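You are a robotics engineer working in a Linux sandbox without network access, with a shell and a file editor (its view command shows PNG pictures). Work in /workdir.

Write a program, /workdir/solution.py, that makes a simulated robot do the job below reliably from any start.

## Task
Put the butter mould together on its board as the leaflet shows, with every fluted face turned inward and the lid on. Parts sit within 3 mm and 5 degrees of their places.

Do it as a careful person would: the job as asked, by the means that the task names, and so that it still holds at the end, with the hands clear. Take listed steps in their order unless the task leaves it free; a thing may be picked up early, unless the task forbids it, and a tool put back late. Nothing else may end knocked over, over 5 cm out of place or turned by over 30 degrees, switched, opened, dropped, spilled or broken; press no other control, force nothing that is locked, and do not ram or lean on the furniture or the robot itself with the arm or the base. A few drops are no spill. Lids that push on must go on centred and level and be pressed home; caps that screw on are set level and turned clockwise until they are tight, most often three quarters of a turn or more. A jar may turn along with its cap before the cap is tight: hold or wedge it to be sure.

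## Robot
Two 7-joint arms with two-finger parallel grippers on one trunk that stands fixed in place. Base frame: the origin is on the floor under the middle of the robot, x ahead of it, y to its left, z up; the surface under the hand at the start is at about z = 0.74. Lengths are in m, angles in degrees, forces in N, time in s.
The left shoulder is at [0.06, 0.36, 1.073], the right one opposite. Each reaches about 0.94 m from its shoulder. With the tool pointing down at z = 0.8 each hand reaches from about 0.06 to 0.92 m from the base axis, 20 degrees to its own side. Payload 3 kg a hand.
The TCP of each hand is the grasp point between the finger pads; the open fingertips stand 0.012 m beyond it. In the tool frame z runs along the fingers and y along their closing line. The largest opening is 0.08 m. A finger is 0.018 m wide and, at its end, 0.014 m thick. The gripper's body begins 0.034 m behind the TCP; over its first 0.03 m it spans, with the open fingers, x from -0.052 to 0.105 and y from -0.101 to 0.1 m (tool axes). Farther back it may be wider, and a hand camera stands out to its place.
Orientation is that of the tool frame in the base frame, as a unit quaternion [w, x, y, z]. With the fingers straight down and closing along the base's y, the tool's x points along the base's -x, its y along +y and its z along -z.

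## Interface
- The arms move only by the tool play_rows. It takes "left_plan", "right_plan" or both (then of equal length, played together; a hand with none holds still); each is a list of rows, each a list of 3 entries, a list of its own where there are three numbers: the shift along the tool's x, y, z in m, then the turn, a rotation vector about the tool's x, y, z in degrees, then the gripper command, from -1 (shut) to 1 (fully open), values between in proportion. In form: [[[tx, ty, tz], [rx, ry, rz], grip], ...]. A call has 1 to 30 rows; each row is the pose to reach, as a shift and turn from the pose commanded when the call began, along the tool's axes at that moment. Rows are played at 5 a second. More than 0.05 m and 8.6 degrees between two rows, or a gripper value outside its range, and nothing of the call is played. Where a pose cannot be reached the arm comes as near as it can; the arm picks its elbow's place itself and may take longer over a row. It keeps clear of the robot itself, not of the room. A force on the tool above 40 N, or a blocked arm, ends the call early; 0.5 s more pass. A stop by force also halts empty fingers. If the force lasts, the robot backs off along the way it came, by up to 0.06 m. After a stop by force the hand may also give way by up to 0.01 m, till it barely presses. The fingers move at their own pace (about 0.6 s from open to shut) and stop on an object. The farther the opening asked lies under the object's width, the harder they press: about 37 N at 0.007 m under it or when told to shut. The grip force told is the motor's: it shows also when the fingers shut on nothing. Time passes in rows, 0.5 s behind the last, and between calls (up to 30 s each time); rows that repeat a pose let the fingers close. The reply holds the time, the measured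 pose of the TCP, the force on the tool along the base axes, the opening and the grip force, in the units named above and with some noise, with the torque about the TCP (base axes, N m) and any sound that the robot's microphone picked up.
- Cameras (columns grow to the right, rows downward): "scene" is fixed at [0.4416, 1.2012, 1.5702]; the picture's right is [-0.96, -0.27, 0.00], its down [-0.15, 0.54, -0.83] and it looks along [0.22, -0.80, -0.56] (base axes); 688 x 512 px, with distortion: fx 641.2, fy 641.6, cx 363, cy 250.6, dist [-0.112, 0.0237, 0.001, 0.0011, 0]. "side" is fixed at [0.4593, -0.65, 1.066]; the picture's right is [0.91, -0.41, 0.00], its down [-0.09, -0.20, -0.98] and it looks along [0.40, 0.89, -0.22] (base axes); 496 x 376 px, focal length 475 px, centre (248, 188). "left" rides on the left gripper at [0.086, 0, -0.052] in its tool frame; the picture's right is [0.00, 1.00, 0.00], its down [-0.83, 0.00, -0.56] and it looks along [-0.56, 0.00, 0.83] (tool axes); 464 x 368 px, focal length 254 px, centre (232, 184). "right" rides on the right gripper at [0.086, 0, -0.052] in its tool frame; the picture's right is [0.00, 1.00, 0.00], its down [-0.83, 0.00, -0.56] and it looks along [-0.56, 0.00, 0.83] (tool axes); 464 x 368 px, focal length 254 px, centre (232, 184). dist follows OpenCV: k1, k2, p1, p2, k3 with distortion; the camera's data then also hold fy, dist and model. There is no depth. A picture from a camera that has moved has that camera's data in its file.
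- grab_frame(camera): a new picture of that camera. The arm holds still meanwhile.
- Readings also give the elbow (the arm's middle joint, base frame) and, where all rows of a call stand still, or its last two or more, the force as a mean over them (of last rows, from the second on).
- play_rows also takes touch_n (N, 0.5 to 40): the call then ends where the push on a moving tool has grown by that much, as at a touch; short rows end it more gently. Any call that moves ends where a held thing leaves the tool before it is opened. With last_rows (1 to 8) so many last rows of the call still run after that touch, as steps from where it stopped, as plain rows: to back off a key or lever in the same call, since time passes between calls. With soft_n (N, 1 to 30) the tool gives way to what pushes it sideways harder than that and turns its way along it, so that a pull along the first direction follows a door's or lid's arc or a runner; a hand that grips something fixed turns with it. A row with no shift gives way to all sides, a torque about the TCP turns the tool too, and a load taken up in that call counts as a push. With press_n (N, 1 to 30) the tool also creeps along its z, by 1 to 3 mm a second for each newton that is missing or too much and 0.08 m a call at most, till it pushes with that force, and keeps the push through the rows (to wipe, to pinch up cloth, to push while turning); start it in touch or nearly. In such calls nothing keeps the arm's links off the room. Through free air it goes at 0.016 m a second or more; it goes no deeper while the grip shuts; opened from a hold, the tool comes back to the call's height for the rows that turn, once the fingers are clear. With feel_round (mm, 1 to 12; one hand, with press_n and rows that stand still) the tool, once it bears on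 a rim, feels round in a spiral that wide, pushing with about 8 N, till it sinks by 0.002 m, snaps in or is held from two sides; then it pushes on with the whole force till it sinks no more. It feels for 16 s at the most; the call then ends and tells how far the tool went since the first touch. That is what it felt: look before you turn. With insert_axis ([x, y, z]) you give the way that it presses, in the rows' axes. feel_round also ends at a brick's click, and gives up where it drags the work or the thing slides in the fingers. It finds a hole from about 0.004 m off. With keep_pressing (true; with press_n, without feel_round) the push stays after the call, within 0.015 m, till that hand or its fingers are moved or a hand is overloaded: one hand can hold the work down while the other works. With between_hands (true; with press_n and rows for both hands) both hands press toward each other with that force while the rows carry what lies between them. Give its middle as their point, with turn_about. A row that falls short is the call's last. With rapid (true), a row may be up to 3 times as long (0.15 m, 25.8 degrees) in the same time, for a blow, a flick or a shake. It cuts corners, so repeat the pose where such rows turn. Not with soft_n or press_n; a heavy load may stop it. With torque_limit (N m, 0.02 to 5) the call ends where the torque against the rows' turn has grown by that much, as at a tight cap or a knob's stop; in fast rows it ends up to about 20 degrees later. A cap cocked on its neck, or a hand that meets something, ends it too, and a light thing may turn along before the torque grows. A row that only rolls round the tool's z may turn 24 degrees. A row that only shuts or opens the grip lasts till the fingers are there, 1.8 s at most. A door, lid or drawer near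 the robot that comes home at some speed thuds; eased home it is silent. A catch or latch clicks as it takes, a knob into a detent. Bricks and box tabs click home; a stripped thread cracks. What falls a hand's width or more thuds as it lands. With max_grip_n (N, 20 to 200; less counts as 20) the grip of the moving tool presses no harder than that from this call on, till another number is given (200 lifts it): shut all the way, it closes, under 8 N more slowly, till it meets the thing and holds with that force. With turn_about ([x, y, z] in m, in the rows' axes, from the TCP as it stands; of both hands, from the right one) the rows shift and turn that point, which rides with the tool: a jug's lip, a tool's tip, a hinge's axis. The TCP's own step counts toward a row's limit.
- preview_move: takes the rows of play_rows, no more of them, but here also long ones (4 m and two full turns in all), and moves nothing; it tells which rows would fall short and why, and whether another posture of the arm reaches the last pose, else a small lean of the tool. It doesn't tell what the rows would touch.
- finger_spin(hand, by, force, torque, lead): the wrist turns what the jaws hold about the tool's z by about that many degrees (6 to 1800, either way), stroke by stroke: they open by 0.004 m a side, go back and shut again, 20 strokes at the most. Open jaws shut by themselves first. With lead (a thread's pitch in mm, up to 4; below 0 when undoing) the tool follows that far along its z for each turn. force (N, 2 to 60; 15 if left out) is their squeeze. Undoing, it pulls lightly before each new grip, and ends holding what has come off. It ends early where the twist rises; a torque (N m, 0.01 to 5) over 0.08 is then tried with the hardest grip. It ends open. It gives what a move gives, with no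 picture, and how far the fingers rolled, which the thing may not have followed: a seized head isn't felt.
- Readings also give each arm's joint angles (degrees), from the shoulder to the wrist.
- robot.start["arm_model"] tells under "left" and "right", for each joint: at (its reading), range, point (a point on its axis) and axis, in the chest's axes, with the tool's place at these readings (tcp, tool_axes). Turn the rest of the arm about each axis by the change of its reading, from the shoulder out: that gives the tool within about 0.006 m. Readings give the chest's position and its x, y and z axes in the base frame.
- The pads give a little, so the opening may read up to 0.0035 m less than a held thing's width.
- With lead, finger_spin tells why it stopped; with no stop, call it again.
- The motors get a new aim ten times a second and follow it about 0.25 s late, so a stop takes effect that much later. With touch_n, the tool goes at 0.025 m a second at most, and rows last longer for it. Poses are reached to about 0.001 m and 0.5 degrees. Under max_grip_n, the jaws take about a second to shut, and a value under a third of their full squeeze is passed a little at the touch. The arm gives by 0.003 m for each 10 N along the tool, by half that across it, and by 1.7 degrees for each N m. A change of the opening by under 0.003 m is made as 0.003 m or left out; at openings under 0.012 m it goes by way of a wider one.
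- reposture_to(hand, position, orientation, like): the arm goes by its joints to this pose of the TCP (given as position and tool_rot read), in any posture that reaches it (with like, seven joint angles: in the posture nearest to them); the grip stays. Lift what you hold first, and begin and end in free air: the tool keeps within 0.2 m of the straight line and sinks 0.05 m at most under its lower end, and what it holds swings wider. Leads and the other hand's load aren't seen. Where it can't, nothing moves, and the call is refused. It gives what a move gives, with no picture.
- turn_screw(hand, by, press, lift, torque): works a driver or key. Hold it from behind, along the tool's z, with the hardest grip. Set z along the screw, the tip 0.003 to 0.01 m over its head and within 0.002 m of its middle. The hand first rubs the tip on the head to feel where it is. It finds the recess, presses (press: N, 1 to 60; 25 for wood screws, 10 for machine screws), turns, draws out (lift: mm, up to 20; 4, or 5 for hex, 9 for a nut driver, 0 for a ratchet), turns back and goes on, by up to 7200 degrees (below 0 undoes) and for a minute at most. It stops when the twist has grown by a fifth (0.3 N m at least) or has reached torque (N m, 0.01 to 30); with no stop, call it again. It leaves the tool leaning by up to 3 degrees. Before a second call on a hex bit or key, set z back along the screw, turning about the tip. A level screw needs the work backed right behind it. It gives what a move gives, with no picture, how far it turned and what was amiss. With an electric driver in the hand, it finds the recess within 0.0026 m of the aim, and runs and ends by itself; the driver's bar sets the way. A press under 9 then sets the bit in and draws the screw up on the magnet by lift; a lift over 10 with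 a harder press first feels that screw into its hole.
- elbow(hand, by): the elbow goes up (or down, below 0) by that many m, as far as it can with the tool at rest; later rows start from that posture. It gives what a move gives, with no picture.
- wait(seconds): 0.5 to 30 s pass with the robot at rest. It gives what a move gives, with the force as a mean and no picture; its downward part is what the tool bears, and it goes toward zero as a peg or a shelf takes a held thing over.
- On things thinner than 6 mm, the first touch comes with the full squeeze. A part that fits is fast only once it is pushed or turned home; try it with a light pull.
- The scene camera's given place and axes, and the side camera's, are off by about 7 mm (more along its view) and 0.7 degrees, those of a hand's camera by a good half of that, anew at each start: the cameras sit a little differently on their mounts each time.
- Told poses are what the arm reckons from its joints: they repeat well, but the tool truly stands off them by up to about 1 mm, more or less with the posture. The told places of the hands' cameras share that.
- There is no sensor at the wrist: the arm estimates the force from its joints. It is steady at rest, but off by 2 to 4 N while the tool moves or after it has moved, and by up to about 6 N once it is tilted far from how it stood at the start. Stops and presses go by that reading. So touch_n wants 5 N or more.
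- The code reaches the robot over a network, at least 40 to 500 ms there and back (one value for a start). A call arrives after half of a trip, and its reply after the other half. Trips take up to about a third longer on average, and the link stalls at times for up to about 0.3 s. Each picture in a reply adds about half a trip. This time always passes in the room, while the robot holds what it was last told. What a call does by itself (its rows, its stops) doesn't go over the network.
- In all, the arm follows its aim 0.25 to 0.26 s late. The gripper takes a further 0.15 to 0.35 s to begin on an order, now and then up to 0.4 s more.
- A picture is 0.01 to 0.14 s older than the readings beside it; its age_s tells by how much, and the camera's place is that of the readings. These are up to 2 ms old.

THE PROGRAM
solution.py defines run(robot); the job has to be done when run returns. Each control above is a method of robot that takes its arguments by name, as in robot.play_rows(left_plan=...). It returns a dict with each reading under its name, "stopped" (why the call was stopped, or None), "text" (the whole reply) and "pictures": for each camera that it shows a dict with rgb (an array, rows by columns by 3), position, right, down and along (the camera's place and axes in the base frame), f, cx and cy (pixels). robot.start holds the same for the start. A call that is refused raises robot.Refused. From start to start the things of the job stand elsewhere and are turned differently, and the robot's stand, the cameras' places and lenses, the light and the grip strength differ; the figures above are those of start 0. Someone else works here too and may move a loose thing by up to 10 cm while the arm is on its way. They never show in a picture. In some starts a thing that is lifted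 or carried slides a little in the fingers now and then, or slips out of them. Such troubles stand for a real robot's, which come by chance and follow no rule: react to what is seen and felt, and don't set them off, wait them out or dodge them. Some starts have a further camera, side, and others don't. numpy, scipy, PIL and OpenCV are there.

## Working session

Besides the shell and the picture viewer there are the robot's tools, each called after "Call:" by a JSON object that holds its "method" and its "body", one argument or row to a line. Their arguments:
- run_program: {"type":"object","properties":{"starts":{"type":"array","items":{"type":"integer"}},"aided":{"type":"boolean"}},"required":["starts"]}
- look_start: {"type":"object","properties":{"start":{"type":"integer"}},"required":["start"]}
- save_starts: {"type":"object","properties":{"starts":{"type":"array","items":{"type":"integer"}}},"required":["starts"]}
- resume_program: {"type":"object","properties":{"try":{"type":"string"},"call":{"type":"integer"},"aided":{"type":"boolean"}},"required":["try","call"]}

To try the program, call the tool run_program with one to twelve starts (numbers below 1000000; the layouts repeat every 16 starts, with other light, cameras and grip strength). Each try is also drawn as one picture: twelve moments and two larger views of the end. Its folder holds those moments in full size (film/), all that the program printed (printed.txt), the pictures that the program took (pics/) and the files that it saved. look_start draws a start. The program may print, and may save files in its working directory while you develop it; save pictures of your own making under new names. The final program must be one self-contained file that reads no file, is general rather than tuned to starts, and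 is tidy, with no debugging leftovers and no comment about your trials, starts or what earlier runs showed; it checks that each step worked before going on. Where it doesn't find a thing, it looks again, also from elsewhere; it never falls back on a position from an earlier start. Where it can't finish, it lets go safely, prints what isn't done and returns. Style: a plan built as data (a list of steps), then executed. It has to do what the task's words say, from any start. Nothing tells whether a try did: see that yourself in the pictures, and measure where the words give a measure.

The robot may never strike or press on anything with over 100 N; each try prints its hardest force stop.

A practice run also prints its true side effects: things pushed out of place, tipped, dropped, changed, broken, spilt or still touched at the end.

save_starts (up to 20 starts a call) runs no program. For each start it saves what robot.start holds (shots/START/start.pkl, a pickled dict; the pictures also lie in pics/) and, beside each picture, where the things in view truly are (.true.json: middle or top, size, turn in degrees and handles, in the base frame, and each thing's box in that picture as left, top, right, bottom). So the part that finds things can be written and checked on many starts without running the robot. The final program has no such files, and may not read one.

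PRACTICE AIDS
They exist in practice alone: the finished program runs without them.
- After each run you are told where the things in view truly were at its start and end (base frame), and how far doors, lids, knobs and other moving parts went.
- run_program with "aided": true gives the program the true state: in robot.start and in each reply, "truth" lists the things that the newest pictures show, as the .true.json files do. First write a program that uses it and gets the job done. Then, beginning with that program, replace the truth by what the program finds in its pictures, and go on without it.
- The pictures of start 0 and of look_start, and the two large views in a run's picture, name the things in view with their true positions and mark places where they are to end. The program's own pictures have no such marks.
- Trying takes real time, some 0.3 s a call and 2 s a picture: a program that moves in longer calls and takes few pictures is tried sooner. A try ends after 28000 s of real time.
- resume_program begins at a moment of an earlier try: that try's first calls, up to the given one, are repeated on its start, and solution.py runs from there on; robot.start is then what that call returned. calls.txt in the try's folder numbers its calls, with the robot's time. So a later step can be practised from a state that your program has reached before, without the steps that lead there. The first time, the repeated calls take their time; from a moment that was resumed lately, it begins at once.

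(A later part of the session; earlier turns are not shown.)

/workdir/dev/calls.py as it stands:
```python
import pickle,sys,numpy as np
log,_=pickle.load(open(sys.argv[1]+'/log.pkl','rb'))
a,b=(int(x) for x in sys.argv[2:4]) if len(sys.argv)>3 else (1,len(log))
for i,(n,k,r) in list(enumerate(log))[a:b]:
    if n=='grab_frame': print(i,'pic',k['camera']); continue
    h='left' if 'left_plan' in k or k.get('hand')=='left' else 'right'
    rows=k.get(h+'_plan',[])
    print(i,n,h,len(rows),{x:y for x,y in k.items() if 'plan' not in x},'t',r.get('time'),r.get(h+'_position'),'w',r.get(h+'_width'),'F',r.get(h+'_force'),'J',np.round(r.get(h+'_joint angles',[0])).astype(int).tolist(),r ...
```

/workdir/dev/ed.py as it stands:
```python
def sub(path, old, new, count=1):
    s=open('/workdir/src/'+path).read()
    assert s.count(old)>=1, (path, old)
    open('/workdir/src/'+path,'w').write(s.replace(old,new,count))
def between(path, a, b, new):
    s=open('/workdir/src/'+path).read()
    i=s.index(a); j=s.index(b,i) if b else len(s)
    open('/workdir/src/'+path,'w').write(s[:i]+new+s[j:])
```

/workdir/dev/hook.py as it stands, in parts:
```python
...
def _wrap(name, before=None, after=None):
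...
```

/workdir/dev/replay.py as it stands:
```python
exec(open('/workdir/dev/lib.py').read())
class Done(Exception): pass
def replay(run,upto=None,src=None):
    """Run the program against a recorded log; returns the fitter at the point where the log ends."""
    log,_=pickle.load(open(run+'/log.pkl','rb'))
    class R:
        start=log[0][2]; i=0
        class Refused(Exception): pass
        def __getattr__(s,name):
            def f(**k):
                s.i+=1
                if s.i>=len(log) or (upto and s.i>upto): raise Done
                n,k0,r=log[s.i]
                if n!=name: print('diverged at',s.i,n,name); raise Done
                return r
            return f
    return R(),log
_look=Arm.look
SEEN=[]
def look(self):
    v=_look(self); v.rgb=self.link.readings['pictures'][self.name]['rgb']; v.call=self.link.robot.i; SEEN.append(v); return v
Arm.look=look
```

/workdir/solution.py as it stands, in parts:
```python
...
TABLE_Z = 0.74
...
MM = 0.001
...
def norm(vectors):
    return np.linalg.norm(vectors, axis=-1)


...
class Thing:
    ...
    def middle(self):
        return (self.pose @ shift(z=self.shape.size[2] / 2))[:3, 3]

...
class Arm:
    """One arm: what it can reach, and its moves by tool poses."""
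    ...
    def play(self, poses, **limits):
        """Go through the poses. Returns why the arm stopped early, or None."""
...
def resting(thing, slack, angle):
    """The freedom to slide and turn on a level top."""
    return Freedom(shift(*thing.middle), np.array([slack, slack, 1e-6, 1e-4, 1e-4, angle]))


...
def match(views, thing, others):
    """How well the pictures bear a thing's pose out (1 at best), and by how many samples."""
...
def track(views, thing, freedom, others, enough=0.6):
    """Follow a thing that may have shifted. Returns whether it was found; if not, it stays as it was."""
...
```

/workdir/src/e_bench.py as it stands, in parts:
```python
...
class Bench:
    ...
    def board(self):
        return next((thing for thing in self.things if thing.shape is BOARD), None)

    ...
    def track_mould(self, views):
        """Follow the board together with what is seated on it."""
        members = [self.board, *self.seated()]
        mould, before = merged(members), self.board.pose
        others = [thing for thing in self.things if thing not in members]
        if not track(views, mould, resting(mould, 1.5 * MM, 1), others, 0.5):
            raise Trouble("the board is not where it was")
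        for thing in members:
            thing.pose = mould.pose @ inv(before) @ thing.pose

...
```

Call:
{"method": "run_program", "body": {
  "starts": [43,51,52,53,54,55,56,57,58,59,60,61],
  "aided": true
}}

```text
start 43: the program ran to its end; ended at 325 s after 115 calls; force stops 0; side effects: none; picture: runs/017_start43/film.png
truly, at the start (base frame, m): mould board middle [0.657, 0.071, 0.75], turned -33.0 degrees; long mould side middle [0.631, 0.309, 0.767], turned -91.0 degrees; long mould side middle [0.819, -0.244, 0.767], turned 62.0 degrees; short mould end middle [0.658, -0.193, 0.764], turned -94.0 degrees; short mould end middle [0.707, 0.321, 0.764], turned 117.0 degrees; mould lid middle [0.936, 0.233, 0.764], turned 164.0 degrees
truly, at the end (base frame, m): mould board middle [0.653, 0.072, 0.75], turned -32.0 degrees; long mould side middle [0.672, 0.102, 0.781], turned -32.0 degrees; long mould side middle [0.634, 0.041, 0.781], turned 148.0 degrees; short mould end middle [0.705, 0.04, 0.784], turned -122.0 degrees; short mould end middle [0.601, 0.104, 0.784], turned 58.0 degrees; mould lid middle [0.653, 0.072, 0.822], turned 148.0 degrees; seal middle [0.71, -0.88, 0.747], turned -90.0 degrees
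[17]L:long/up/0 [35]R:long/up/0 [52]L:short/up/0 [72]R:short/up/0 [92]L:lid/up/10 
RESULT OK [0.5 0. ]

start 51: the program ran to its end; ended at 333 s after 126 calls; force stops 0; side effects: none; picture: runs/017_start51/film.png
truly, at the start (base frame, m): mould board middle [0.73, -0.035, 0.75], turned 162.0 degrees; long mould side middle [0.707, 0.238, 0.767], turned -49.0 degrees; long mould side middle [0.786, -0.254, 0.767], turned 46.0 degrees; short mould end middle [0.88, -0.153, 0.764], turned 87.0 degrees; short mould end middle [0.794, 0.153, 0.764], turned 91.0 degrees; mould lid middle [0.921, 0.114, 0.764], turned 86.0 degrees
truly, at the end (base frame, m): mould board middle [0.729, -0.037, 0.75], turned 161.0 degrees; long mould side middle [0.718, -0.071, 0.781], turned 161.0 degrees; long mould side middle [0.741, -0.003, 0.781], turned -19.0 degrees; short mould end middle [0.787, -0.057, 0.784], turned -108.0 degrees; short mould end middle [0.671, -0.018, 0.784], turned 71.0 degrees; mould lid middle [0.73, -0.037, 0.822], turned -19.0 degrees
[17]L:long/up/0 [36]R:long/up/0 [54]L:short/up/0 [75]R:short/up/8 [97]L:lid/up/9 
RESULT OK [1. 1.]

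start 52: the program ran to its end; ended at 348 s after 152 calls; force stops 0; side effects: none; picture: runs/017_start52/film.png
truly, at the start (base frame, m): mould board middle [0.711, 0.145, 0.75], turned -135.0 degrees; long mould side middle [0.656, 0.407, 0.767], turned -114.0 degrees; long mould side middle [0.801, -0.107, 0.767], turned 84.0 degrees; short mould end middle [0.593, -0.105, 0.764], turned 59.0 degrees; short mould end middle [0.895, 0.165, 0.764], turned 105.0 degrees; mould lid middle [0.84, 0.372, 0.764], turned 10.0 degrees
truly, at the end (base frame, m): mould board middle [0.71, 0.144, 0.75], turned -135.0 degrees; long mould side middle [0.736, 0.119, 0.781], turned -135.0 degrees; long mould side middle [0.684, 0.17, 0.781], turned 45.0 degrees; short mould end middle [0.753, 0.188, 0.784], turned -45.0 degrees; short mould end middle [0.667, 0.101, 0.784], turned 135.0 degrees; mould lid middle [0.71, 0.144, 0.822], turned 45.0 degrees; seal middle [0.71, -0.78, 0.747], turned -90.0 degrees
[17]L:long/up/0 [35]R:long/up/1 [56]L:short/up/0 [79]L:short/up/13 [98]L:lid/up/0 Looking again: the board is not where it was.
[131]L:lid/up/0 
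RESULT OK [0.9 0. ]

start 53: the program ran to its end; ended at 277 s after 119 calls; force stops 0; side effects: none; picture: runs/017_start53/film.png
truly, at the start (base frame, m): mould board middle [0.707, 0.062, 0.75], turned -176.0 degrees; long mould side middle [0.68, 0.238, 0.767], turned -110.0 degrees; long mould side middle [0.757, -0.129, 0.767], turned 50.0 degrees; short mould end middle [0.609, -0.12, 0.764], turned 124.0 degrees; short mould end middle [0.9, 0.1, 0.764], turned 38.0 degrees; mould lid middle [0.793, 0.382, 0.764], turned -85.0 degrees
truly, at the end (base frame, m): mould board middle [0.706, 0.063, 0.75], turned -176.0 degrees; long mould side middle [0.709, 0.027, 0.781], turned -176.0 degrees; long mould side middle [0.704, 0.099, 0.781], turned 4.0 degrees; short mould end middle [0.645, 0.059, 0.784], turned 94.0 degrees; short mould end middle [0.767, 0.068, 0.784], turned -86.0 degrees; mould lid middle [0.707, 0.063, 0.822], turned -176.0 degrees; seal middle [0.71, -0.88, 0.747], turned -90.0 degrees
[17]L:long/up/0 [35]R:long/up/1 [53]L:short/up/0 [75]L:short/up/9 [96]L:lid/up/0 
RESULT OK [1. 0.]

start 54: the program ran to its end; ended at 270 s after 113 calls; force stops 0; side effects: none; picture: runs/017_start54/film.png
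truly, at the start (base frame, m): mould board middle [0.724, 0.127, 0.75], turned 92.0 degrees; long mould side middle [0.757, 0.403, 0.767], turned -80.0 degrees; long mould side middle [0.789, -0.144, 0.767], turned 118.0 degrees; short mould end middle [0.656, -0.165, 0.764], turned 98.0 degrees; short mould end middle [0.584, 0.117, 0.764], turned -85.0 degrees; mould lid middle [0.884, 0.412, 0.764], turned 89.0 degrees
truly, at the end (base frame, m): mould board middle [0.722, 0.126, 0.75], turned 92.0 degrees; long mould side middle [0.759, 0.127, 0.781], turned -88.0 degrees; long mould side middle [0.686, 0.124, 0.781], turned 92.0 degrees; short mould end middle [0.725, 0.065, 0.784], turned -178.0 degrees; short mould end middle [0.72, 0.186, 0.784], turned 2.0 degrees; mould lid middle [0.724, 0.125, 0.822], turned 93.0 degrees; seal middle [0.71, -0.78, 0.747], turned -90.0 degrees
[20]L:long/up/0 [36]R:long/up/1 [54]R:short/up/0 [73]L:short/up/2 [94]L:lid/up/1 
RESULT OK [2.2 1. ]

start 55: the program ran to its end; ended at 682 s after 257 calls; force stops 1, the hardest at 40 N; side effects: none; picture: runs/017_start55/film.png
truly, at the start (base frame, m): mould board middle [0.54, 0.026, 0.75], turned 45.0 degrees; long mould side middle [0.702, 0.123, 0.767], turned -84.0 degrees; long mould side middle [0.857, -0.282, 0.767], turned 53.0 degrees; short mould end middle [0.882, -0.097, 0.764], turned -103.0 degrees; short mould end middle [0.617, 0.309, 0.764], turned 55.0 degrees; mould lid middle [0.81, 0.096, 0.764], turned -78.0 degrees
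truly, at the end (base frame, m): mould board middle [0.539, 0.025, 0.75], turned 45.0 degrees; long mould side middle [0.565, 0.0, 0.781], turned -135.0 degrees; long mould side middle [0.514, 0.05, 0.781], turned 45.0 degrees; short mould end middle [0.582, 0.069, 0.784], turned -45.0 degrees; short mould end middle [0.496, -0.018, 0.784], turned 135.0 degrees; mould lid middle [0.539, 0.026, 0.822], turned 45.0 degrees
[19]L:long/up/0 Looking again: the long side slipped out of the left hand.
[45]R:long/up/0 [60]R:long/up/1 [78]L:short/up/0 Looking again: the short end slipped out of the left hand.
[104]DRAG:short/flat~28@18 Looking again: the short end is not where it was.
[132]L:long/flat@26/26 >table (slid 7mm 1deg) [149]L:long/end/4 [167]R:short/up/7 [188]R:short/flat/30 >table [205]R:short/end/8 [227]L:lid/up/1 
RESULT OK [1. 0.]

start 56: the program ran to its end; ended at 378 s after 150 calls; force stops 0; side effects: none; picture: runs/017_start56/film.png
truly, at the start (base frame, m): mould board middle [0.781, 0.048, 0.75], turned -76.0 degrees; long mould side middle [0.673, 0.33, 0.767], turned -74.0 degrees; long mould side middle [0.765, -0.219, 0.767], turned 110.0 degrees; short mould end middle [0.626, -0.058, 0.764], turned -85.0 degrees; short mould end middle [0.829, 0.228, 0.764], turned 11.0 degrees; mould lid middle [0.951, 0.328, 0.764], turned 153.0 degrees
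truly, at the end (base frame, m): mould board middle [0.779, 0.049, 0.75], turned -76.0 degrees; long mould side middle [0.743, 0.041, 0.781], turned 104.0 degrees; long mould side middle [0.814, 0.057, 0.781], turned -76.0 degrees; short mould end middle [0.793, -0.01, 0.784], turned -167.0 degrees; short mould end middle [0.764, 0.108, 0.784], turned 13.0 degrees; mould lid middle [0.779, 0.049, 0.822], turned 103.0 degrees; seal middle [0.71, -0.88, 0.747], turned -90.0 degrees
[17]L:long/up/0 [39]R:long/up/17 >table [55]L:long/up/2 [78]L:short/up/0 [96]R:short/up/1 [120]L:lid/up/9 
RESULT OK [1.3 1. ]

start 57: the program ran to its end; ended at 286 s after 117 calls; force stops 0; side effects: none; picture: runs/017_start57/film.png
truly, at the start (base frame, m): mould board middle [0.682, 0.093, 0.75], turned -38.0 degrees; long mould side middle [0.656, 0.359, 0.767], turned -118.0 degrees; long mould side middle [0.694, -0.139, 0.767], turned 90.0 degrees; short mould end middle [0.924, 0.132, 0.764], turned -124.0 degrees; short mould end middle [0.765, 0.286, 0.764], turned 88.0 degrees; mould lid middle [0.905, 0.343, 0.764], turned -154.0 degrees
truly, at the end (base frame, m): mould board middle [0.677, 0.098, 0.75], turned -37.0 degrees; long mould side middle [0.699, 0.127, 0.781], turned -37.0 degrees; long mould side middle [0.655, 0.069, 0.781], turned 143.0 degrees; short mould end middle [0.726, 0.061, 0.784], turned -127.0 degrees; short mould end middle [0.628, 0.134, 0.784], turned 53.0 degrees; mould lid middle [0.678, 0.097, 0.822], turned -37.0 degrees; seal middle [0.71, -0.83, 0.747], turned -90.0 degrees
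[17]R:long/up/0 [34]L:long/up/0 [53]L:short/up/0 [72]L:short/up/15 [97]L:lid/up/2 
RESULT OK [1.4 0. ]

start 58: the program ran to its end; ended at 279 s after 119 calls; force stops 0; side effects: none; picture: runs/017_start58/film.png
truly, at the start (base frame, m): mould board middle [0.767, 0.016, 0.75], turned -93.0 degrees; long mould side middle [0.671, 0.281, 0.767], turned -71.0 degrees; long mould side middle [0.835, -0.212, 0.767], turned 97.0 degrees; short mould end middle [0.783, -0.194, 0.764], turned 102.0 degrees; short mould end middle [0.606, -0.007, 0.764], turned -85.0 degrees; mould lid middle [0.801, 0.207, 0.764], turned -87.0 degrees
truly, at the end (base frame, m): mould board middle [0.764, 0.012, 0.75], turned -94.0 degrees; long mould side middle [0.728, 0.014, 0.781], turned 87.0 degrees; long mould side middle [0.8, 0.01, 0.781], turned -93.0 degrees; short mould end middle [0.761, -0.049, 0.784], turned 176.0 degrees; short mould end middle [0.768, 0.072, 0.784], turned -4.0 degrees; mould lid middle [0.764, 0.012, 0.822], turned -94.0 degrees; seal middle [0.71, -0.88, 0.747], turned -90.0 degrees
[17]L:long/up/0 [38]R:long/up/10 [56]R:short/up/0 [76]L:short/up/0 [96]L:lid/up/0 
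RESULT OK [1.3 1. ]

start 59: the program ran to its end; ended at 297 s after 119 calls; force stops 0; side effects: none; picture: runs/017_start59/film.png
truly, at the start (base frame, m): mould board middle [0.657, 0.071, 0.75], turned -33.0 degrees; long mould side middle [0.631, 0.309, 0.767], turned -91.0 degrees; long mould side middle [0.819, -0.244, 0.767], turned 62.0 degrees; short mould end middle [0.658, -0.193, 0.764], turned -94.0 degrees; short mould end middle [0.707, 0.321, 0.764], turned 117.0 degrees; mould lid middle [0.936, 0.233, 0.764], turned 164.0 degrees; leaflet middle [0.997, -0.054, 0.873], turned -90.0 degrees
truly, at the end (base frame, m): mould board middle [0.657, 0.072, 0.75], turned -32.0 degrees; long mould side middle [0.676, 0.103, 0.781], turned -33.0 degrees; long mould side middle [0.638, 0.042, 0.781], turned 147.0 degrees; short mould end middle [0.709, 0.039, 0.784], turned -122.0 degrees; short mould end middle [0.606, 0.105, 0.784], turned 58.0 degrees; mould lid middle [0.656, 0.072, 0.822], turned 148.0 degrees; seal middle [0.71, -0.88, 0.747], turned -90.0 degrees
[17]L:long/up/0 [35]R:long/up/0 [52]L:short/up/0 [73]R:short/up/0 [93]L:lid/up/10 
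RESULT OK [1. 1.]

start 60: the program ran to its end; ended at 339 s after 138 calls; force stops 0; side effects: none; picture: runs/017_start60/film.png
truly, at the start (base frame, m): mould board middle [0.807, -0.06, 0.75], turned -52.0 degrees; long mould side middle [0.627, 0.207, 0.767], turned -82.0 degrees; long mould side middle [0.8, -0.285, 0.767], turned 118.0 degrees; short mould end middle [0.561, -0.036, 0.764], turned -149.0 degrees; short mould end middle [0.715, 0.254, 0.764], turned -79.0 degrees; mould lid middle [0.924, 0.246, 0.764], turned 118.0 degrees
truly, at the end (base frame, m): mould board middle [0.804, -0.061, 0.75], turned -52.0 degrees; long mould side middle [0.832, -0.038, 0.781], turned -51.0 degrees; long mould side middle [0.776, -0.083, 0.781], turned 129.0 degrees; short mould end middle [0.766, -0.013, 0.784], turned 39.0 degrees; short mould end middle [0.842, -0.108, 0.784], turned -142.0 degrees; mould lid middle [0.804, -0.061, 0.822], turned 129.0 degrees
[17]R:long/up/0 [34]L:long/up/6 [53]R:short/up/0 [74]L:short/up/16 >table [88]R:short/up/1 [110]L:lid/up/4 
RESULT OK [1.2 1. ]

start 61: the program ran to its end; ended at 363 s after 147 calls; force stops 0; side effects: none; picture: runs/017_start61/film.png
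truly, at the start (base frame, m): mould board middle [0.587, -0.113, 0.75], turned 76.0 degrees; long mould side middle [0.603, 0.262, 0.767], turned -74.0 degrees; long mould side middle [0.811, -0.224, 0.767], turned 45.0 degrees; short mould end middle [0.768, -0.065, 0.764], turned -18.0 degrees; short mould end middle [0.624, 0.102, 0.764], turned -77.0 degrees; mould lid middle [0.806, 0.322, 0.764], turned -166.0 degrees
truly, at the end (base frame, m): mould board middle [0.585, -0.114, 0.75], turned 77.0 degrees; long mould side middle [0.62, -0.123, 0.781], turned -103.0 degrees; long mould side middle [0.55, -0.106, 0.781], turned 77.0 degrees; short mould end middle [0.571, -0.174, 0.784], turned 167.0 degrees; short mould end middle [0.599, -0.055, 0.784], turned -13.0 degrees; mould lid middle [0.586, -0.114, 0.822], turned -103.0 degrees; seal middle [0.71, -0.88, 0.747], turned -90.0 degrees
[17]L:long/up/0 [36]R:long/up/0 [56]L:short/up/0 [78]R:short/up/0 [100]L:lid/up/0 Looking again: the lid is not where it was.
[124]L:lid/up/0 
RESULT OK [1. 0.]
```

View /workdir/runs/017_start55/film.png

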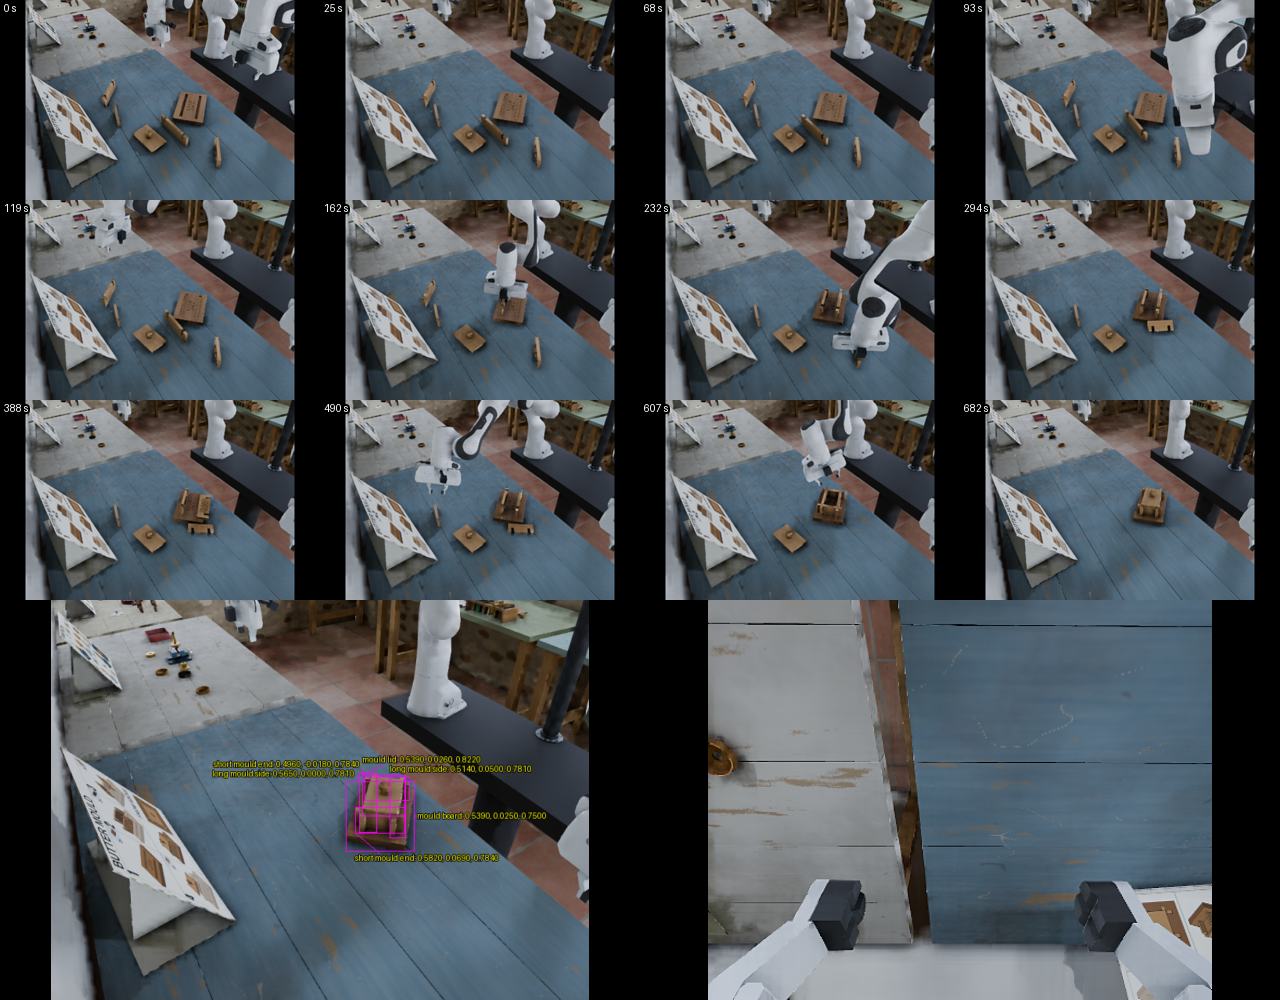

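```bash
cd /workdir; export OMP_NUM_THREADS=1; python3 dev/calls.py runs/017_start55 | grep -n -i "stopped" | cut -c1-330;  python3 dev/calls.py runs/017_start55 104 114 | cut -c1-260; python3 dev/rp.py runs/017_start52 114 108 110 112 | tail -8; cat /tmp/m0.txt | cut -c1-300
```

```text
27:27 play_rows left 4 {} t 85.1 [0.6828, 0.109, 0.8101] w 0.0 F [1.4, 0.4, -1.8] J [17, 44, 8, 94, -18, 48, -55] stopped in row 4 (left hand): the held thing left the tool; the commanded pose is now the measured one 
86:86 play_rows left 16 {} t 236.9 [0.5903, 0.1377, 0.8461] w 0.0 F [1.4, -0.5, -2.5] J [19, 27, 4, 116, -2, 45, 8] stopped in row 15 (left hand): the held thing left the tool; the commanded pose is now the measured one 
109:109 play_rows left 10 {'touch_n': 6} t 307.9 [0.5842, 0.1576, 0.7834] w 0.0 F [2.1, 0.7, 0.1] J [10, 32, 10, 123, -12, 26, -149] stopped in row 8 (left hand): the force on the tool changed by as much as was asked; the commanded pose now lies on the row's line, as far along as the tool got 
110:110 play_rows left 5 {'touch_n': 6} t 309.2 [0.5839, 0.1575, 0.7835] w 0.0 F [0.5, -0.5, -0.2] J [10, 32, 10, 123, -12, 26, -148] stopped in row 2 (left hand): the force on the tool changed by as much as was asked; the commanded pose now lies on the row's line, as far along as the tool got 
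111:111 play_rows left 20 {'press_n': 9, 'insert_axis': [-0.005998212532665266, -0.00010196961305530952, 0.9999820053624021]} t 313.3 [0.6044, 0.2437, 0.7526] w 0.0099 F [3.6, 0.1, -1.0] J [1, 36, 10, 123, -14, 23, -156] stopped in row 17 (left hand): the force on the tool passed its limit at 40 N (the readings are from after th
145:145 play_rows left 10 {'touch_n': 6} t 418.0 [0.4573, 0.1503, 0.8802] w 0.0534 F [0.8, 0.4, 0.0] J [-3, 18, 27, 126, 4, 66, -157] stopped in row 10 (left hand): the force on the tool changed by as much as was asked; the commanded pose now lies on the row's line, as far along as the tool got 
146:146 play_rows left 1 {'touch_n': 6} t 419.4 [0.4582, 0.1504, 0.88] w 0.0534 F [1.1, 1.0, 0.9] J [-3, 18, 27, 126, 4, 66, -157] stopped in row 1 (left hand): the force on the tool changed by as much as was asked; the commanded pose now lies on the row's line, as far along as the tool got 
201:201 play_rows right 10 {'touch_n': 6} t 558.9 [0.61, -0.1051, 0.8205] w 0.0474 F [0.6, 1.7, -0.1] J [-11, 62, 35, 76, 8, 88, -134] stopped in row 10 (right hand): the force on the tool changed by as much as was asked; the commanded pose now lies on the row's line, as far along as the tool got 
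219:219 play_rows right 14 {'touch_n': 10} t 597.1 [0.4995, -0.0199, 0.803] w 0.0114 F [0.6, 0.7, 0.5] J [10, 36, 19, 115, 35, 51, 44] stopped in row 14 (right hand): the force on the tool changed by as much as was asked; the commanded pose now lies on the row's line, as far along as the tool got 
220:220 play_rows right 2 {'touch_n': 10} t 598.5 [0.4993, -0.0199, 0.803] w 0.0114 F [1.2, 1.6, -0.4] J [10, 36, 19, 115, 36, 50, 44] stopped in row 2 (right hand): the force on the tool changed by as much as was asked; the commanded pose now lies on the row's line, as far along as the tool got 
104 play_rows right 20 {} t 294.4 [0.6183, -0.58, 1.0477] w 0.08 F [-0.1, 2.0, 0.2] J [-12, 10, -11, 109, 2, 61, -23]  
105 play_rows left 22 {} t 300.6 [0.5924, 0.258, 0.9142] w 0.0 F [1.2, -0.4, -0.2] J [4, 12, 7, 129, -3, 40, -123]  
106 play_rows left 9 {} t 303.2 [0.5836, 0.1576, 0.8722] w 0.0 F [1.4, -0.9, -0.9] J [8, 20, 13, 125, -7, 36, -152]  
107 pic left
108 play_rows left 6 {} t 305.6 [0.5834, 0.1574, 0.8018] w 0.0 F [1.2, 0.7, 0.0] J [10, 29, 11, 124, -11, 28, -149]  
109 play_rows left 10 {'touch_n': 6} t 307.9 [0.5842, 0.1576, 0.7834] w 0.0 F [2.1, 0.7, 0.1] J [10, 32, 10, 123, -12, 26, -149] stopped in row 8 (left hand): the force on the tool changed by as much as was asked; the commanded pose now lies on the row's line,
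110 play_rows left 5 {'touch_n': 6} t 309.2 [0.5839, 0.1575, 0.7835] w 0.0 F [0.5, -0.5, -0.2] J [10, 32, 10, 123, -12, 26, -148] stopped in row 2 (left hand): the force on the tool changed by as much as was asked; the commanded pose now lies on the row's line
111 play_rows left 20 {'press_n': 9, 'insert_axis': [-0.005998212532665266, -0.00010196961305530952, 0.9999820053624021]} t 313.3 [0.6044, 0.2437, 0.7526] w 0.0099 F [3.6, 0.1, -1.0] J [1, 36, 10, 123, -14, 23, -156] stopped in row 17 (left hand): the force on
112 play_rows left 6 {} t 315.3 [0.604, 0.2433, 0.8371] w 0.0 F [1.4, -1.5, -0.6] J [-2, 24, 14, 126, -10, 32, -159]  
113 pic left
93 feel False [ 1.1 -0.3  1.3 -0.2 -0.2  0.2] [0.4, -0.3, 8.4] [ 0.06 -0.07 -1.  ]
97 track mould True [  0.81 144.  ] [ 1.8 -0.  -0.   0.   0.   0.1]
97 track short end True [ 0.72 42.  ] [-1.2 -1.7 -1.1 -1.2 -0.3  0.4]
100 track lid True [ 0.98 87.  ] [ 0.5 -0.  -0.   0.   0.   0.1]
102 track lid True [ 0.65 61.  ] [-0.1  0.  -0.  -0.  -0.  -1. ]
110 track mould False [ 0.37 49.  ] [ 0.  0.  0.  0. -0.  0.]
Looking again: the board is not where it was.
113 feel True [216.1 -12.1 -59.7  -0.2  -0.1 104.8] [-1.0, 0.8, 0.3] [ 0.01  0.01 -1.  ]
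```

View /workdir/dev/m.png

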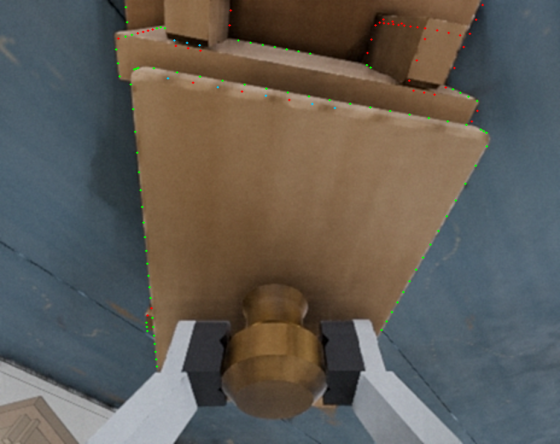

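```bash
cd /workdir; export OMP_NUM_THREADS=1; python3 - <<'E'
exec(open('/workdir/dev/ed.py').read())
sub('e_bench.py','''        if not track(views, mould, resting(mould, 1.5 * MM, 1), others, 0.5):
''','''        track(views, mould, resting(mould, 1.5 * MM, 1), others, 0.5)
        if match(views, mould, others)[0] < 0.2:
''')
E
cat > dev/stress.py <<'E'


# ---- development: drops on purpose, to practise recovery
_follow = Arm.follow
_DROP = {}
def _follow2(self, poses):
    if 'rng' not in _DROP:
        _DROP['rng'] = rng = np.random.default_rng(int(np.asarray(self.link.start['pictures']['scene']['rgb'], np.int64).sum()))
        _DROP['at'] = sorted(rng.choice(6, 2, replace=False)); _DROP['n'] = -1
    rng = _DROP['rng']
    if self.held and _DROP.get('armed') and len(poses) > 3 and (_DROP['leg'] <= 0 or norm(poses[-1][:2, 3] - _F.board.middle[:2]) < 0.1):
        _DROP['armed'] = False
        k = rng.integers(len(poses) // 3, len(poses) + 1)
        self.play(poses[:k]); t = self.held
        print(f'<drop {(t.middle[2]-TABLE_Z)*1e3:.0f}>', end=' ')
        self.opening = min(self.width + 0.012, 0.08); self.play([self.pose] * 4); self.opening = 0; self.play([self.pose] * 5)
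    if self.held and len(poses) > 3: _DROP['leg'] = _DROP.get('leg', 0) - 1
    return _follow(self, poses)
Arm.follow = _follow2
def _count(F, x, m):
    _DROP['n'] += 1; _DROP['armed'] = _DROP['n'] in _DROP['at']; _DROP['leg'] = _DROP['rng'].integers(3)
_wrap('take', None, _count)
E
cat src/[a-z]_*.py dev/hook.py dev/stress.py > solution.py; python3 -m pyflakes solution.py; cat /tmp/m0.txt | cut -c1-300
```

```text
python3.13: No module named pyflakes
```

Call:
{"method": "run_program", "body": {
  "starts": [62,63,64,65,66,67,68,69,70,71],
  "aided": true
}}

```text
start 62: the program ran to its end; ended at 569 s after 210 calls; force stops 0; side effects: none; picture: runs/018_start62/film.png
truly, at the start (base frame, m): mould board middle [0.603, 0.038, 0.75], turned -55.0 degrees; long mould side middle [0.734, 0.293, 0.767], turned -61.0 degrees; long mould side middle [0.699, -0.214, 0.767], turned 75.0 degrees; short mould end middle [0.88, -0.101, 0.764], turned -63.0 degrees; short mould end middle [0.829, 0.203, 0.764], turned 119.0 degrees; mould lid middle [0.855, 0.348, 0.764], turned 95.0 degrees
truly, at the end (base frame, m): mould board middle [0.601, 0.036, 0.75], turned -55.0 degrees; long mould side middle [0.572, 0.015, 0.781], turned 125.0 degrees; long mould side middle [0.631, 0.057, 0.781], turned -55.0 degrees; short mould end middle [0.637, -0.013, 0.784], turned -145.0 degrees; short mould end middle [0.567, 0.086, 0.784], turned 36.0 degrees; mould lid middle [0.602, 0.037, 0.822], turned 125.0 degrees; seal middle [0.71, -0.88, 0.747], turned -90.0 degrees
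[17]R:long/up/0 [33]L:long/up/2 <drop 122> Looking again: play_rows was refused: row 1 steps farther than a row can; nothing moved.
[67]L:long/up~20@41/1 [83]L:long/up/0 [100]L:short/up/1 [119]R:short/up/7 <drop 60> Looking again: the short end slipped out of the right hand.
[148]R:short/flat/34 >table [163]L:short/end/13 [190]L:lid/up/1 
RESULT OK [1.4 1. ]

start 63: the program ran to its end; ended at 941 s after 372 calls; force stops 0; side effects: none; picture: runs/018_start63/film.png
truly, at the start (base frame, m): mould board middle [0.656, -0.027, 0.75], turned -11.0 degrees; long mould side middle [0.714, 0.169, 0.767], turned -94.0 degrees; long mould side middle [0.759, -0.283, 0.767], turned 96.0 degrees; short mould end middle [0.892, -0.185, 0.764], turned 128.0 degrees; short mould end middle [0.588, 0.194, 0.764], turned 166.0 degrees; mould lid middle [0.817, 0.299, 0.764], turned 53.0 degrees
truly, at the end (base frame, m): mould board middle [0.655, -0.025, 0.75], turned -11.0 degrees; long mould side middle [0.662, 0.01, 0.781], turned -11.0 degrees; long mould side middle [0.649, -0.061, 0.781], turned 169.0 degrees; short mould end middle [0.716, -0.037, 0.784], turned -101.0 degrees; short mould end middle [0.596, -0.014, 0.784], turned 79.0 degrees; mould lid middle [0.656, -0.026, 0.822], turned 170.0 degrees
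[17]R:long/up/0 <drop 64> Looking again: the long side slipped out of the right hand.
[44]L:long/up/0 [61]R:long/up/1 <drop 62> Looking again: the long side slipped out of the right hand.
[93]DRAG:long/flat~25@17 Looking again: the long side is not where it was.
[120]DRAG:long/flat~13@11 [130]DRAG:long/flat~13@11 [141]DRAG:long/flat~13@11 [150]DRAG:long/flat~13@11 [159]DRAG:long/flat~13@11 [168]DRAG:long/flat~12@11 [177]DRAG:long/flat~12@11 [186]DRAG:long/flat~12@11 [195]DRAG:long/flat~11@11 [204]DRAG:long/flat~11@11 [213]DRAG:long/flat~11@11 [222]R:long/flat~11@11/49 Looking again: the right hand touched something on its way to the long side.
[245]DRAG:long/flat [255]R:long/flat/45 >table [268]R:long/flat/25 >table [282]R:long/end/4 [299]L:short/up/0 [321]R:short/up/6 [345]L:lid/up/0 
RESULT OK [1.4 1. ]

start 64: the program ran to its end; ended at 478 s after 176 calls; force stops 0; side effects: none; picture: runs/018_start64/film.png
truly, at the start (base frame, m): mould board middle [0.73, 0.197, 0.75], turned -179.0 degrees; long mould side middle [0.674, 0.385, 0.767], turned -95.0 degrees; long mould side middle [0.768, -0.098, 0.767], turned 47.0 degrees; short mould end middle [0.897, 0.047, 0.764], turned -149.0 degrees; short mould end middle [0.74, 0.055, 0.764], turned -130.0 degrees; mould lid middle [0.804, 0.472, 0.764], turned -99.0 degrees
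truly, at the end (base frame, m): mould board middle [0.729, 0.199, 0.75], turned -179.0 degrees; long mould side middle [0.729, 0.235, 0.781], turned 1.0 degrees; long mould side middle [0.73, 0.163, 0.781], turned -179.0 degrees; short mould end middle [0.669, 0.197, 0.784], turned 91.0 degrees; short mould end middle [0.79, 0.199, 0.784], turned -89.0 degrees; mould lid middle [0.73, 0.198, 0.822], turned -179.0 degrees; seal middle [0.71, -0.78, 0.747], turned -90.0 degrees
[17]L:long/up/0 <drop 72> Looking again: play_rows was refused: row 1 steps farther than a row can; nothing moved.
[49]L:long/up/0 [68]L:long/up/4 [86]L:short/up/0 <drop 56> Looking again: the short end slipped out of the left hand.
[113]L:short/up/2 [133]L:short/up/16 [156]L:lid/up/0 
RESULT OK [1.4 0. ]

start 65: the program ran to its end; ended at 611 s after 210 calls; force stops 0; side effects: none; picture: runs/018_start65/film.png
truly, at the start (base frame, m): mould board middle [0.791, -0.039, 0.75], turned 70.0 degrees; long mould side middle [0.769, 0.241, 0.767], turned -85.0 degrees; long mould side middle [0.84, -0.327, 0.767], turned 87.0 degrees; short mould end middle [0.76, -0.341, 0.764], turned -37.0 degrees; short mould end middle [0.607, 0.076, 0.764], turned 144.0 degrees; mould lid middle [0.864, 0.251, 0.764], turned 107.0 degrees
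truly, at the end (base frame, m): mould board middle [0.79, -0.04, 0.75], turned 70.0 degrees; long mould side middle [0.824, -0.052, 0.781], turned -110.0 degrees; long mould side middle [0.756, -0.027, 0.781], turned 70.0 degrees; short mould end middle [0.77, -0.097, 0.784], turned 160.0 degrees; short mould end middle [0.811, 0.018, 0.784], turned -20.0 degrees; mould lid middle [0.791, -0.04, 0.822], turned 70.0 degrees
[17]R:long/up/0 [34]L:long/up/17 >table <drop 91> Looking again: the long side slipped out of the left hand.
[64]R:long/flat/30 >table <drop 104> Looking again: the long side slipped out of the right hand.
[90]R:long/flat/27 >table [105]R:long/end/6 [127]R:short/up/0 [148]L:short/flat/34 >table (slid 6mm 0deg) [165]R:short/end/12 [188]L:lid/up/1 
RESULT OK [1. 0.]

start 66: the program ran to its end; ended at 920 s after 311 calls; force stops 0; side effects: none; picture: runs/018_start66/film.png
truly, at the start (base frame, m): mould board middle [0.775, 0.024, 0.75], turned 167.0 degrees; long mould side middle [0.845, 0.296, 0.767], turned -72.0 degrees; long mould side middle [0.843, -0.268, 0.767], turned 80.0 degrees; short mould end middle [0.667, -0.188, 0.764], turned 100.0 degrees; short mould end middle [0.549, 0.129, 0.764], turned 113.0 degrees; mould lid middle [0.948, 0.266, 0.764], turned 88.0 degrees
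truly, at the end (base frame, m): mould board middle [0.777, 0.023, 0.75], turned 167.0 degrees; long mould side middle [0.769, -0.012, 0.781], turned 167.0 degrees; long mould side middle [0.786, 0.059, 0.781], turned -13.0 degrees; short mould end middle [0.837, 0.01, 0.784], turned -103.0 degrees; short mould end middle [0.718, 0.038, 0.784], turned 77.0 degrees; mould lid middle [0.777, 0.024, 0.822], turned -13.0 degrees
[17]L:long/up/1 (slid 25mm 0deg) Looking again: the long side did not go into its seat.
[59]L:long/up/0 Looking again: the long side slipped out of the left hand.
[85]R:long/up/0 [103]R:long/up/2 <drop 81> Looking again: the long side slipped out of the right hand.
[129]L:long/flat/43 >table <drop 37> Looking again: the long side slipped out of the left hand.
[157]R:long/flat/44 >table (slid 8mm 0deg) [171]L:long/end/18 >table [186]L:long/up/0 [207]L:short/up/0 [226]R:short/up/9 [258]L:lid/up/8 Looking again: the lid slipped out of the left hand.
[286]L:lid/up/13 
RESULT OK [1.4 0. ]

start 67: the program ran to its end; ended at 2976 s after 1078 calls; force stops 6, the hardest at 40 N; side effects: none; picture: runs/018_start67/film.png
truly, at the start (base frame, m): mould board middle [0.73, -0.035, 0.75], turned 162.0 degrees; long mould side middle [0.707, 0.238, 0.767], turned -49.0 degrees; long mould side middle [0.786, -0.254, 0.767], turned 46.0 degrees; short mould end middle [0.88, -0.153, 0.764], turned 87.0 degrees; short mould end middle [0.794, 0.153, 0.764], turned 91.0 degrees; mould lid middle [0.921, 0.114, 0.764], turned 86.0 degrees
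truly, at the end (base frame, m): mould board middle [0.637, -0.165, 0.75], turned 120.0 degrees; long mould side middle [0.668, -0.146, 0.781], turned -60.0 degrees; long mould side middle [0.606, -0.183, 0.781], turned 120.0 degrees; short mould end middle [0.667, -0.217, 0.784], turned -150.0 degrees; short mould end middle [0.606, -0.112, 0.784], turned 30.0 degrees; mould lid middle [0.69, -0.297, 0.764], turned 62.0 degrees
43@28/5 Looking again: the fingers closed to 0 mm on the lid.
[263]L:lid/up~38@30/3 Looking again: the fingers closed to 0 mm on the lid.
[293]L:lid/up~44@28/5 Looking again: the fingers closed to 0 mm on the lid.
[321]L:lid/up~43@28/7 Looking again: the left hand touched something on its way to the lid.
[345]L:lid/up~43@27/8 Looking again: the fingers closed to 0 mm on the lid.
[373]L:lid/up~43@28/7 Looking again: the fingers closed to 0 mm on the lid.
[402]L:lid/up~43@28/7 Looking again: the fingers closed to 18 mm on the lid.
[430]L:lid/up~44@28/9 Looking again: the left hand touched something on its way to the lid.
[456]L:lid/up~44@28/10 Looking again: the fingers closed to 0 mm on the lid.
[485]R:lid/up~44@28/5 Looking again: the right hand touched something on its way to the lid.
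[508]L:lid/up~44@28/9 Looking again: the fingers closed to 0 mm on the lid.
[536]L:lid/up~44@28/8 Looking again: the fingers closed to 43 mm on the lid.
[565]R:lid/up~45@28/9 Looking again: the fingers closed to 0 mm on the lid.
[594]L:lid/up~44@28/6 Looking again: the fingers closed to 0 mm on the lid.
[621]R:lid/up~44@28/4 Looking again: the fingers closed to 0 mm on the lid.
[648]L:lid/up~44@28/5 Looking again: the left hand touched something on its way to the lid.
[670]L:lid/up~44@28/5 Looking again: the fingers closed to 0 mm on the lid.
[700]L:lid/up~44@28/8 Looking again: the fingers closed to 0 mm on the lid.
[728]R:lid/up~44@28/7 Looking again: the fingers closed to 4 mm on the lid.
[755]L:lid/up~44@28/6 Looking again: the fingers closed to 10 mm on the lid.
[782]R:lid/up~44@28/6 Looking again: the fingers closed to 0 mm on the lid.
[809]R:lid/up~44@27/7 Looking again: the fingers closed to 0 mm on the lid.
[839]R:lid/up~44@28/6 Looking again: the fingers closed to 0 mm on the lid.
[868]R:lid/up~43@28/6 Looking again: the fingers closed to 0 mm on the lid.
[896]R:lid/up~44@28/6 Looking again: the right hand touched something on its way to the lid.
[920]R:lid/up~44@27/9 Looking again: the right hand touched something on its way to the lid.
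[944]R:lid/up~44@28/9 Looking again: the fingers closed to 0 mm on the lid.
[973]R:lid/up~44@28/3 Looking again: the fingers closed to 0 mm on the lid.
[1002]R:lid/up~44@28/3 Looking again: the fingers closed to 0 mm on the lid.
[1031]R:lid/up~44@28/4 Looking again: the fingers closed to 0 mm on the lid.
[1062]R:lid/up~45@28/3 Looking again: the fingers closed to 0 mm on the lid.
Not done: put the lid on.

RESULT BAD [153.6  58. ]

start 68: the program ran to its end; ended at 550 s after 212 calls; force stops 0; side effects: none; picture: runs/018_start68/film.png
truly, at the start (base frame, m): mould board middle [0.711, 0.145, 0.75], turned -135.0 degrees; long mould side middle [0.656, 0.407, 0.767], turned -114.0 degrees; long mould side middle [0.801, -0.107, 0.767], turned 84.0 degrees; short mould end middle [0.593, -0.105, 0.764], turned 59.0 degrees; short mould end middle [0.895, 0.165, 0.764], turned 105.0 degrees; mould lid middle [0.84, 0.372, 0.764], turned 10.0 degrees
truly, at the end (base frame, m): mould board middle [0.709, 0.143, 0.75], turned -135.0 degrees; long mould side middle [0.735, 0.118, 0.781], turned -135.0 degrees; long mould side middle [0.684, 0.169, 0.781], turned 45.0 degrees; short mould end middle [0.666, 0.1, 0.784], turned 135.0 degrees; short mould end middle [0.753, 0.186, 0.784], turned -45.0 degrees; mould lid middle [0.709, 0.143, 0.822], turned 45.0 degrees; seal middle [0.71, -0.78, 0.747], turned -90.0 degrees
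[17]L:long/up/0 [35]R:long/up/1 <drop 72> Looking again: the long side slipped out of the right hand.
[63]L:long/up/1 [82]R:short/up/0 [103]L:short/up/13 <drop 112> Looking again: the short end slipped out of the left hand.
[132]L:short/flat~14@19/51 >table [153]L:short/flat/27 >table [167]L:short/end/6 [193]L:lid/up/0 
RESULT OK [0.9 0. ]

start 69: the program ran to its end; ended at 627 s after 251 calls; force stops 0; side effects: none; picture: runs/018_start69/film.png
truly, at the start (base frame, m): mould board middle [0.707, 0.062, 0.75], turned -176.0 degrees; long mould side middle [0.68, 0.238, 0.767], turned -110.0 degrees; long mould side middle [0.757, -0.129, 0.767], turned 50.0 degrees; short mould end middle [0.609, -0.12, 0.764], turned 124.0 degrees; short mould end middle [0.9, 0.1, 0.764], turned 38.0 degrees; mould lid middle [0.793, 0.382, 0.764], turned -85.0 degrees
truly, at the end (base frame, m): mould board middle [0.705, 0.062, 0.75], turned -176.0 degrees; long mould side middle [0.708, 0.026, 0.781], turned -176.0 degrees; long mould side middle [0.703, 0.098, 0.781], turned 4.0 degrees; short mould end middle [0.644, 0.058, 0.784], turned 94.0 degrees; short mould end middle [0.766, 0.066, 0.784], turned -86.0 degrees; mould lid middle [0.705, 0.063, 0.822], turned -176.0 degrees; seal middle [0.71, -0.88, 0.747], turned -90.0 degrees
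[17]L:long/up/0 [35]R:long/up/1 <drop 112> Looking again: the long side slipped out of the right hand.
[61]DRAG:long/flat [71]R:long/flat/29 >table (slid 7mm 0deg) [90]R:long/end/4 [111]L:short/up/0 <drop 115> Looking again: the short end slipped out of the left hand.
[140]L:short/up/10 [164]R:short/flat/31 >table [179]R:short/end/9 [203]L:lid/up/0 Looking again: the lid slipped out of the left hand.
[228]L:lid/up~21@19/0 
RESULT OK [1. 0.]

start 70: the program ran to its end; ended at 421 s after 173 calls; force stops 0; side effects: none; picture: runs/018_start70/film.png
truly, at the start (base frame, m): mould board middle [0.724, 0.127, 0.75], turned 92.0 degrees; long mould side middle [0.757, 0.403, 0.767], turned -80.0 degrees; long mould side middle [0.789, -0.144, 0.767], turned 118.0 degrees; short mould end middle [0.656, -0.165, 0.764], turned 98.0 degrees; short mould end middle [0.584, 0.117, 0.764], turned -85.0 degrees; mould lid middle [0.884, 0.412, 0.764], turned 89.0 degrees
truly, at the end (base frame, m): mould board middle [0.722, 0.128, 0.75], turned 92.0 degrees; long mould side middle [0.686, 0.127, 0.781], turned 92.0 degrees; long mould side middle [0.758, 0.13, 0.781], turned -88.0 degrees; short mould end middle [0.725, 0.068, 0.784], turned -178.0 degrees; short mould end middle [0.72, 0.189, 0.784], turned 2.0 degrees; mould lid middle [0.723, 0.128, 0.822], turned 92.0 degrees; seal middle [0.71, -0.78, 0.747], turned -90.0 degrees
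[20]L:long/up/0 <drop 61> Looking again: the long side slipped out of the left hand.
[46]L:long/up/0 [66]R:long/up/7 Looking again: the long side slipped out of the right hand.
[93]L:long/up/10 [110]R:short/up/0 [131]L:short/up/2 [152]L:lid/up/1 
RESULT OK [1.3 0. ]

start 71: the program ran to its end; ended at 376 s after 166 calls; force stops 0; side effects: none; picture: runs/018_start71/film.png
truly, at the start (base frame, m): mould board middle [0.54, 0.026, 0.75], turned 45.0 degrees; long mould side middle [0.702, 0.123, 0.767], turned -84.0 degrees; long mould side middle [0.857, -0.282, 0.767], turned 53.0 degrees; short mould end middle [0.882, -0.097, 0.764], turned -103.0 degrees; short mould end middle [0.617, 0.309, 0.764], turned 55.0 degrees; mould lid middle [0.81, 0.096, 0.764], turned -78.0 degrees
truly, at the end (base frame, m): mould board middle [0.54, 0.025, 0.75], turned 45.0 degrees; long mould side middle [0.566, 0.0, 0.781], turned -135.0 degrees; long mould side middle [0.515, 0.05, 0.781], turned 45.0 degrees; short mould end middle [0.498, -0.018, 0.784], turned 135.0 degrees; short mould end middle [0.584, 0.068, 0.784], turned -45.0 degrees; mould lid middle [0.54, 0.026, 0.822], turned 45.0 degrees
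[19]L:long/up/0 <drop 61> Looking again: play_rows was refused: row 1 steps farther than a row can; nothing moved.
[53]L:long/up/0 <drop 43> (slid 16mm 0deg) [75]R:long/up/1 [94]L:short/up/0 [114]R:short/up/7 [135]L:lid/up/1 
RESULT OK [1.1 0. ]
```

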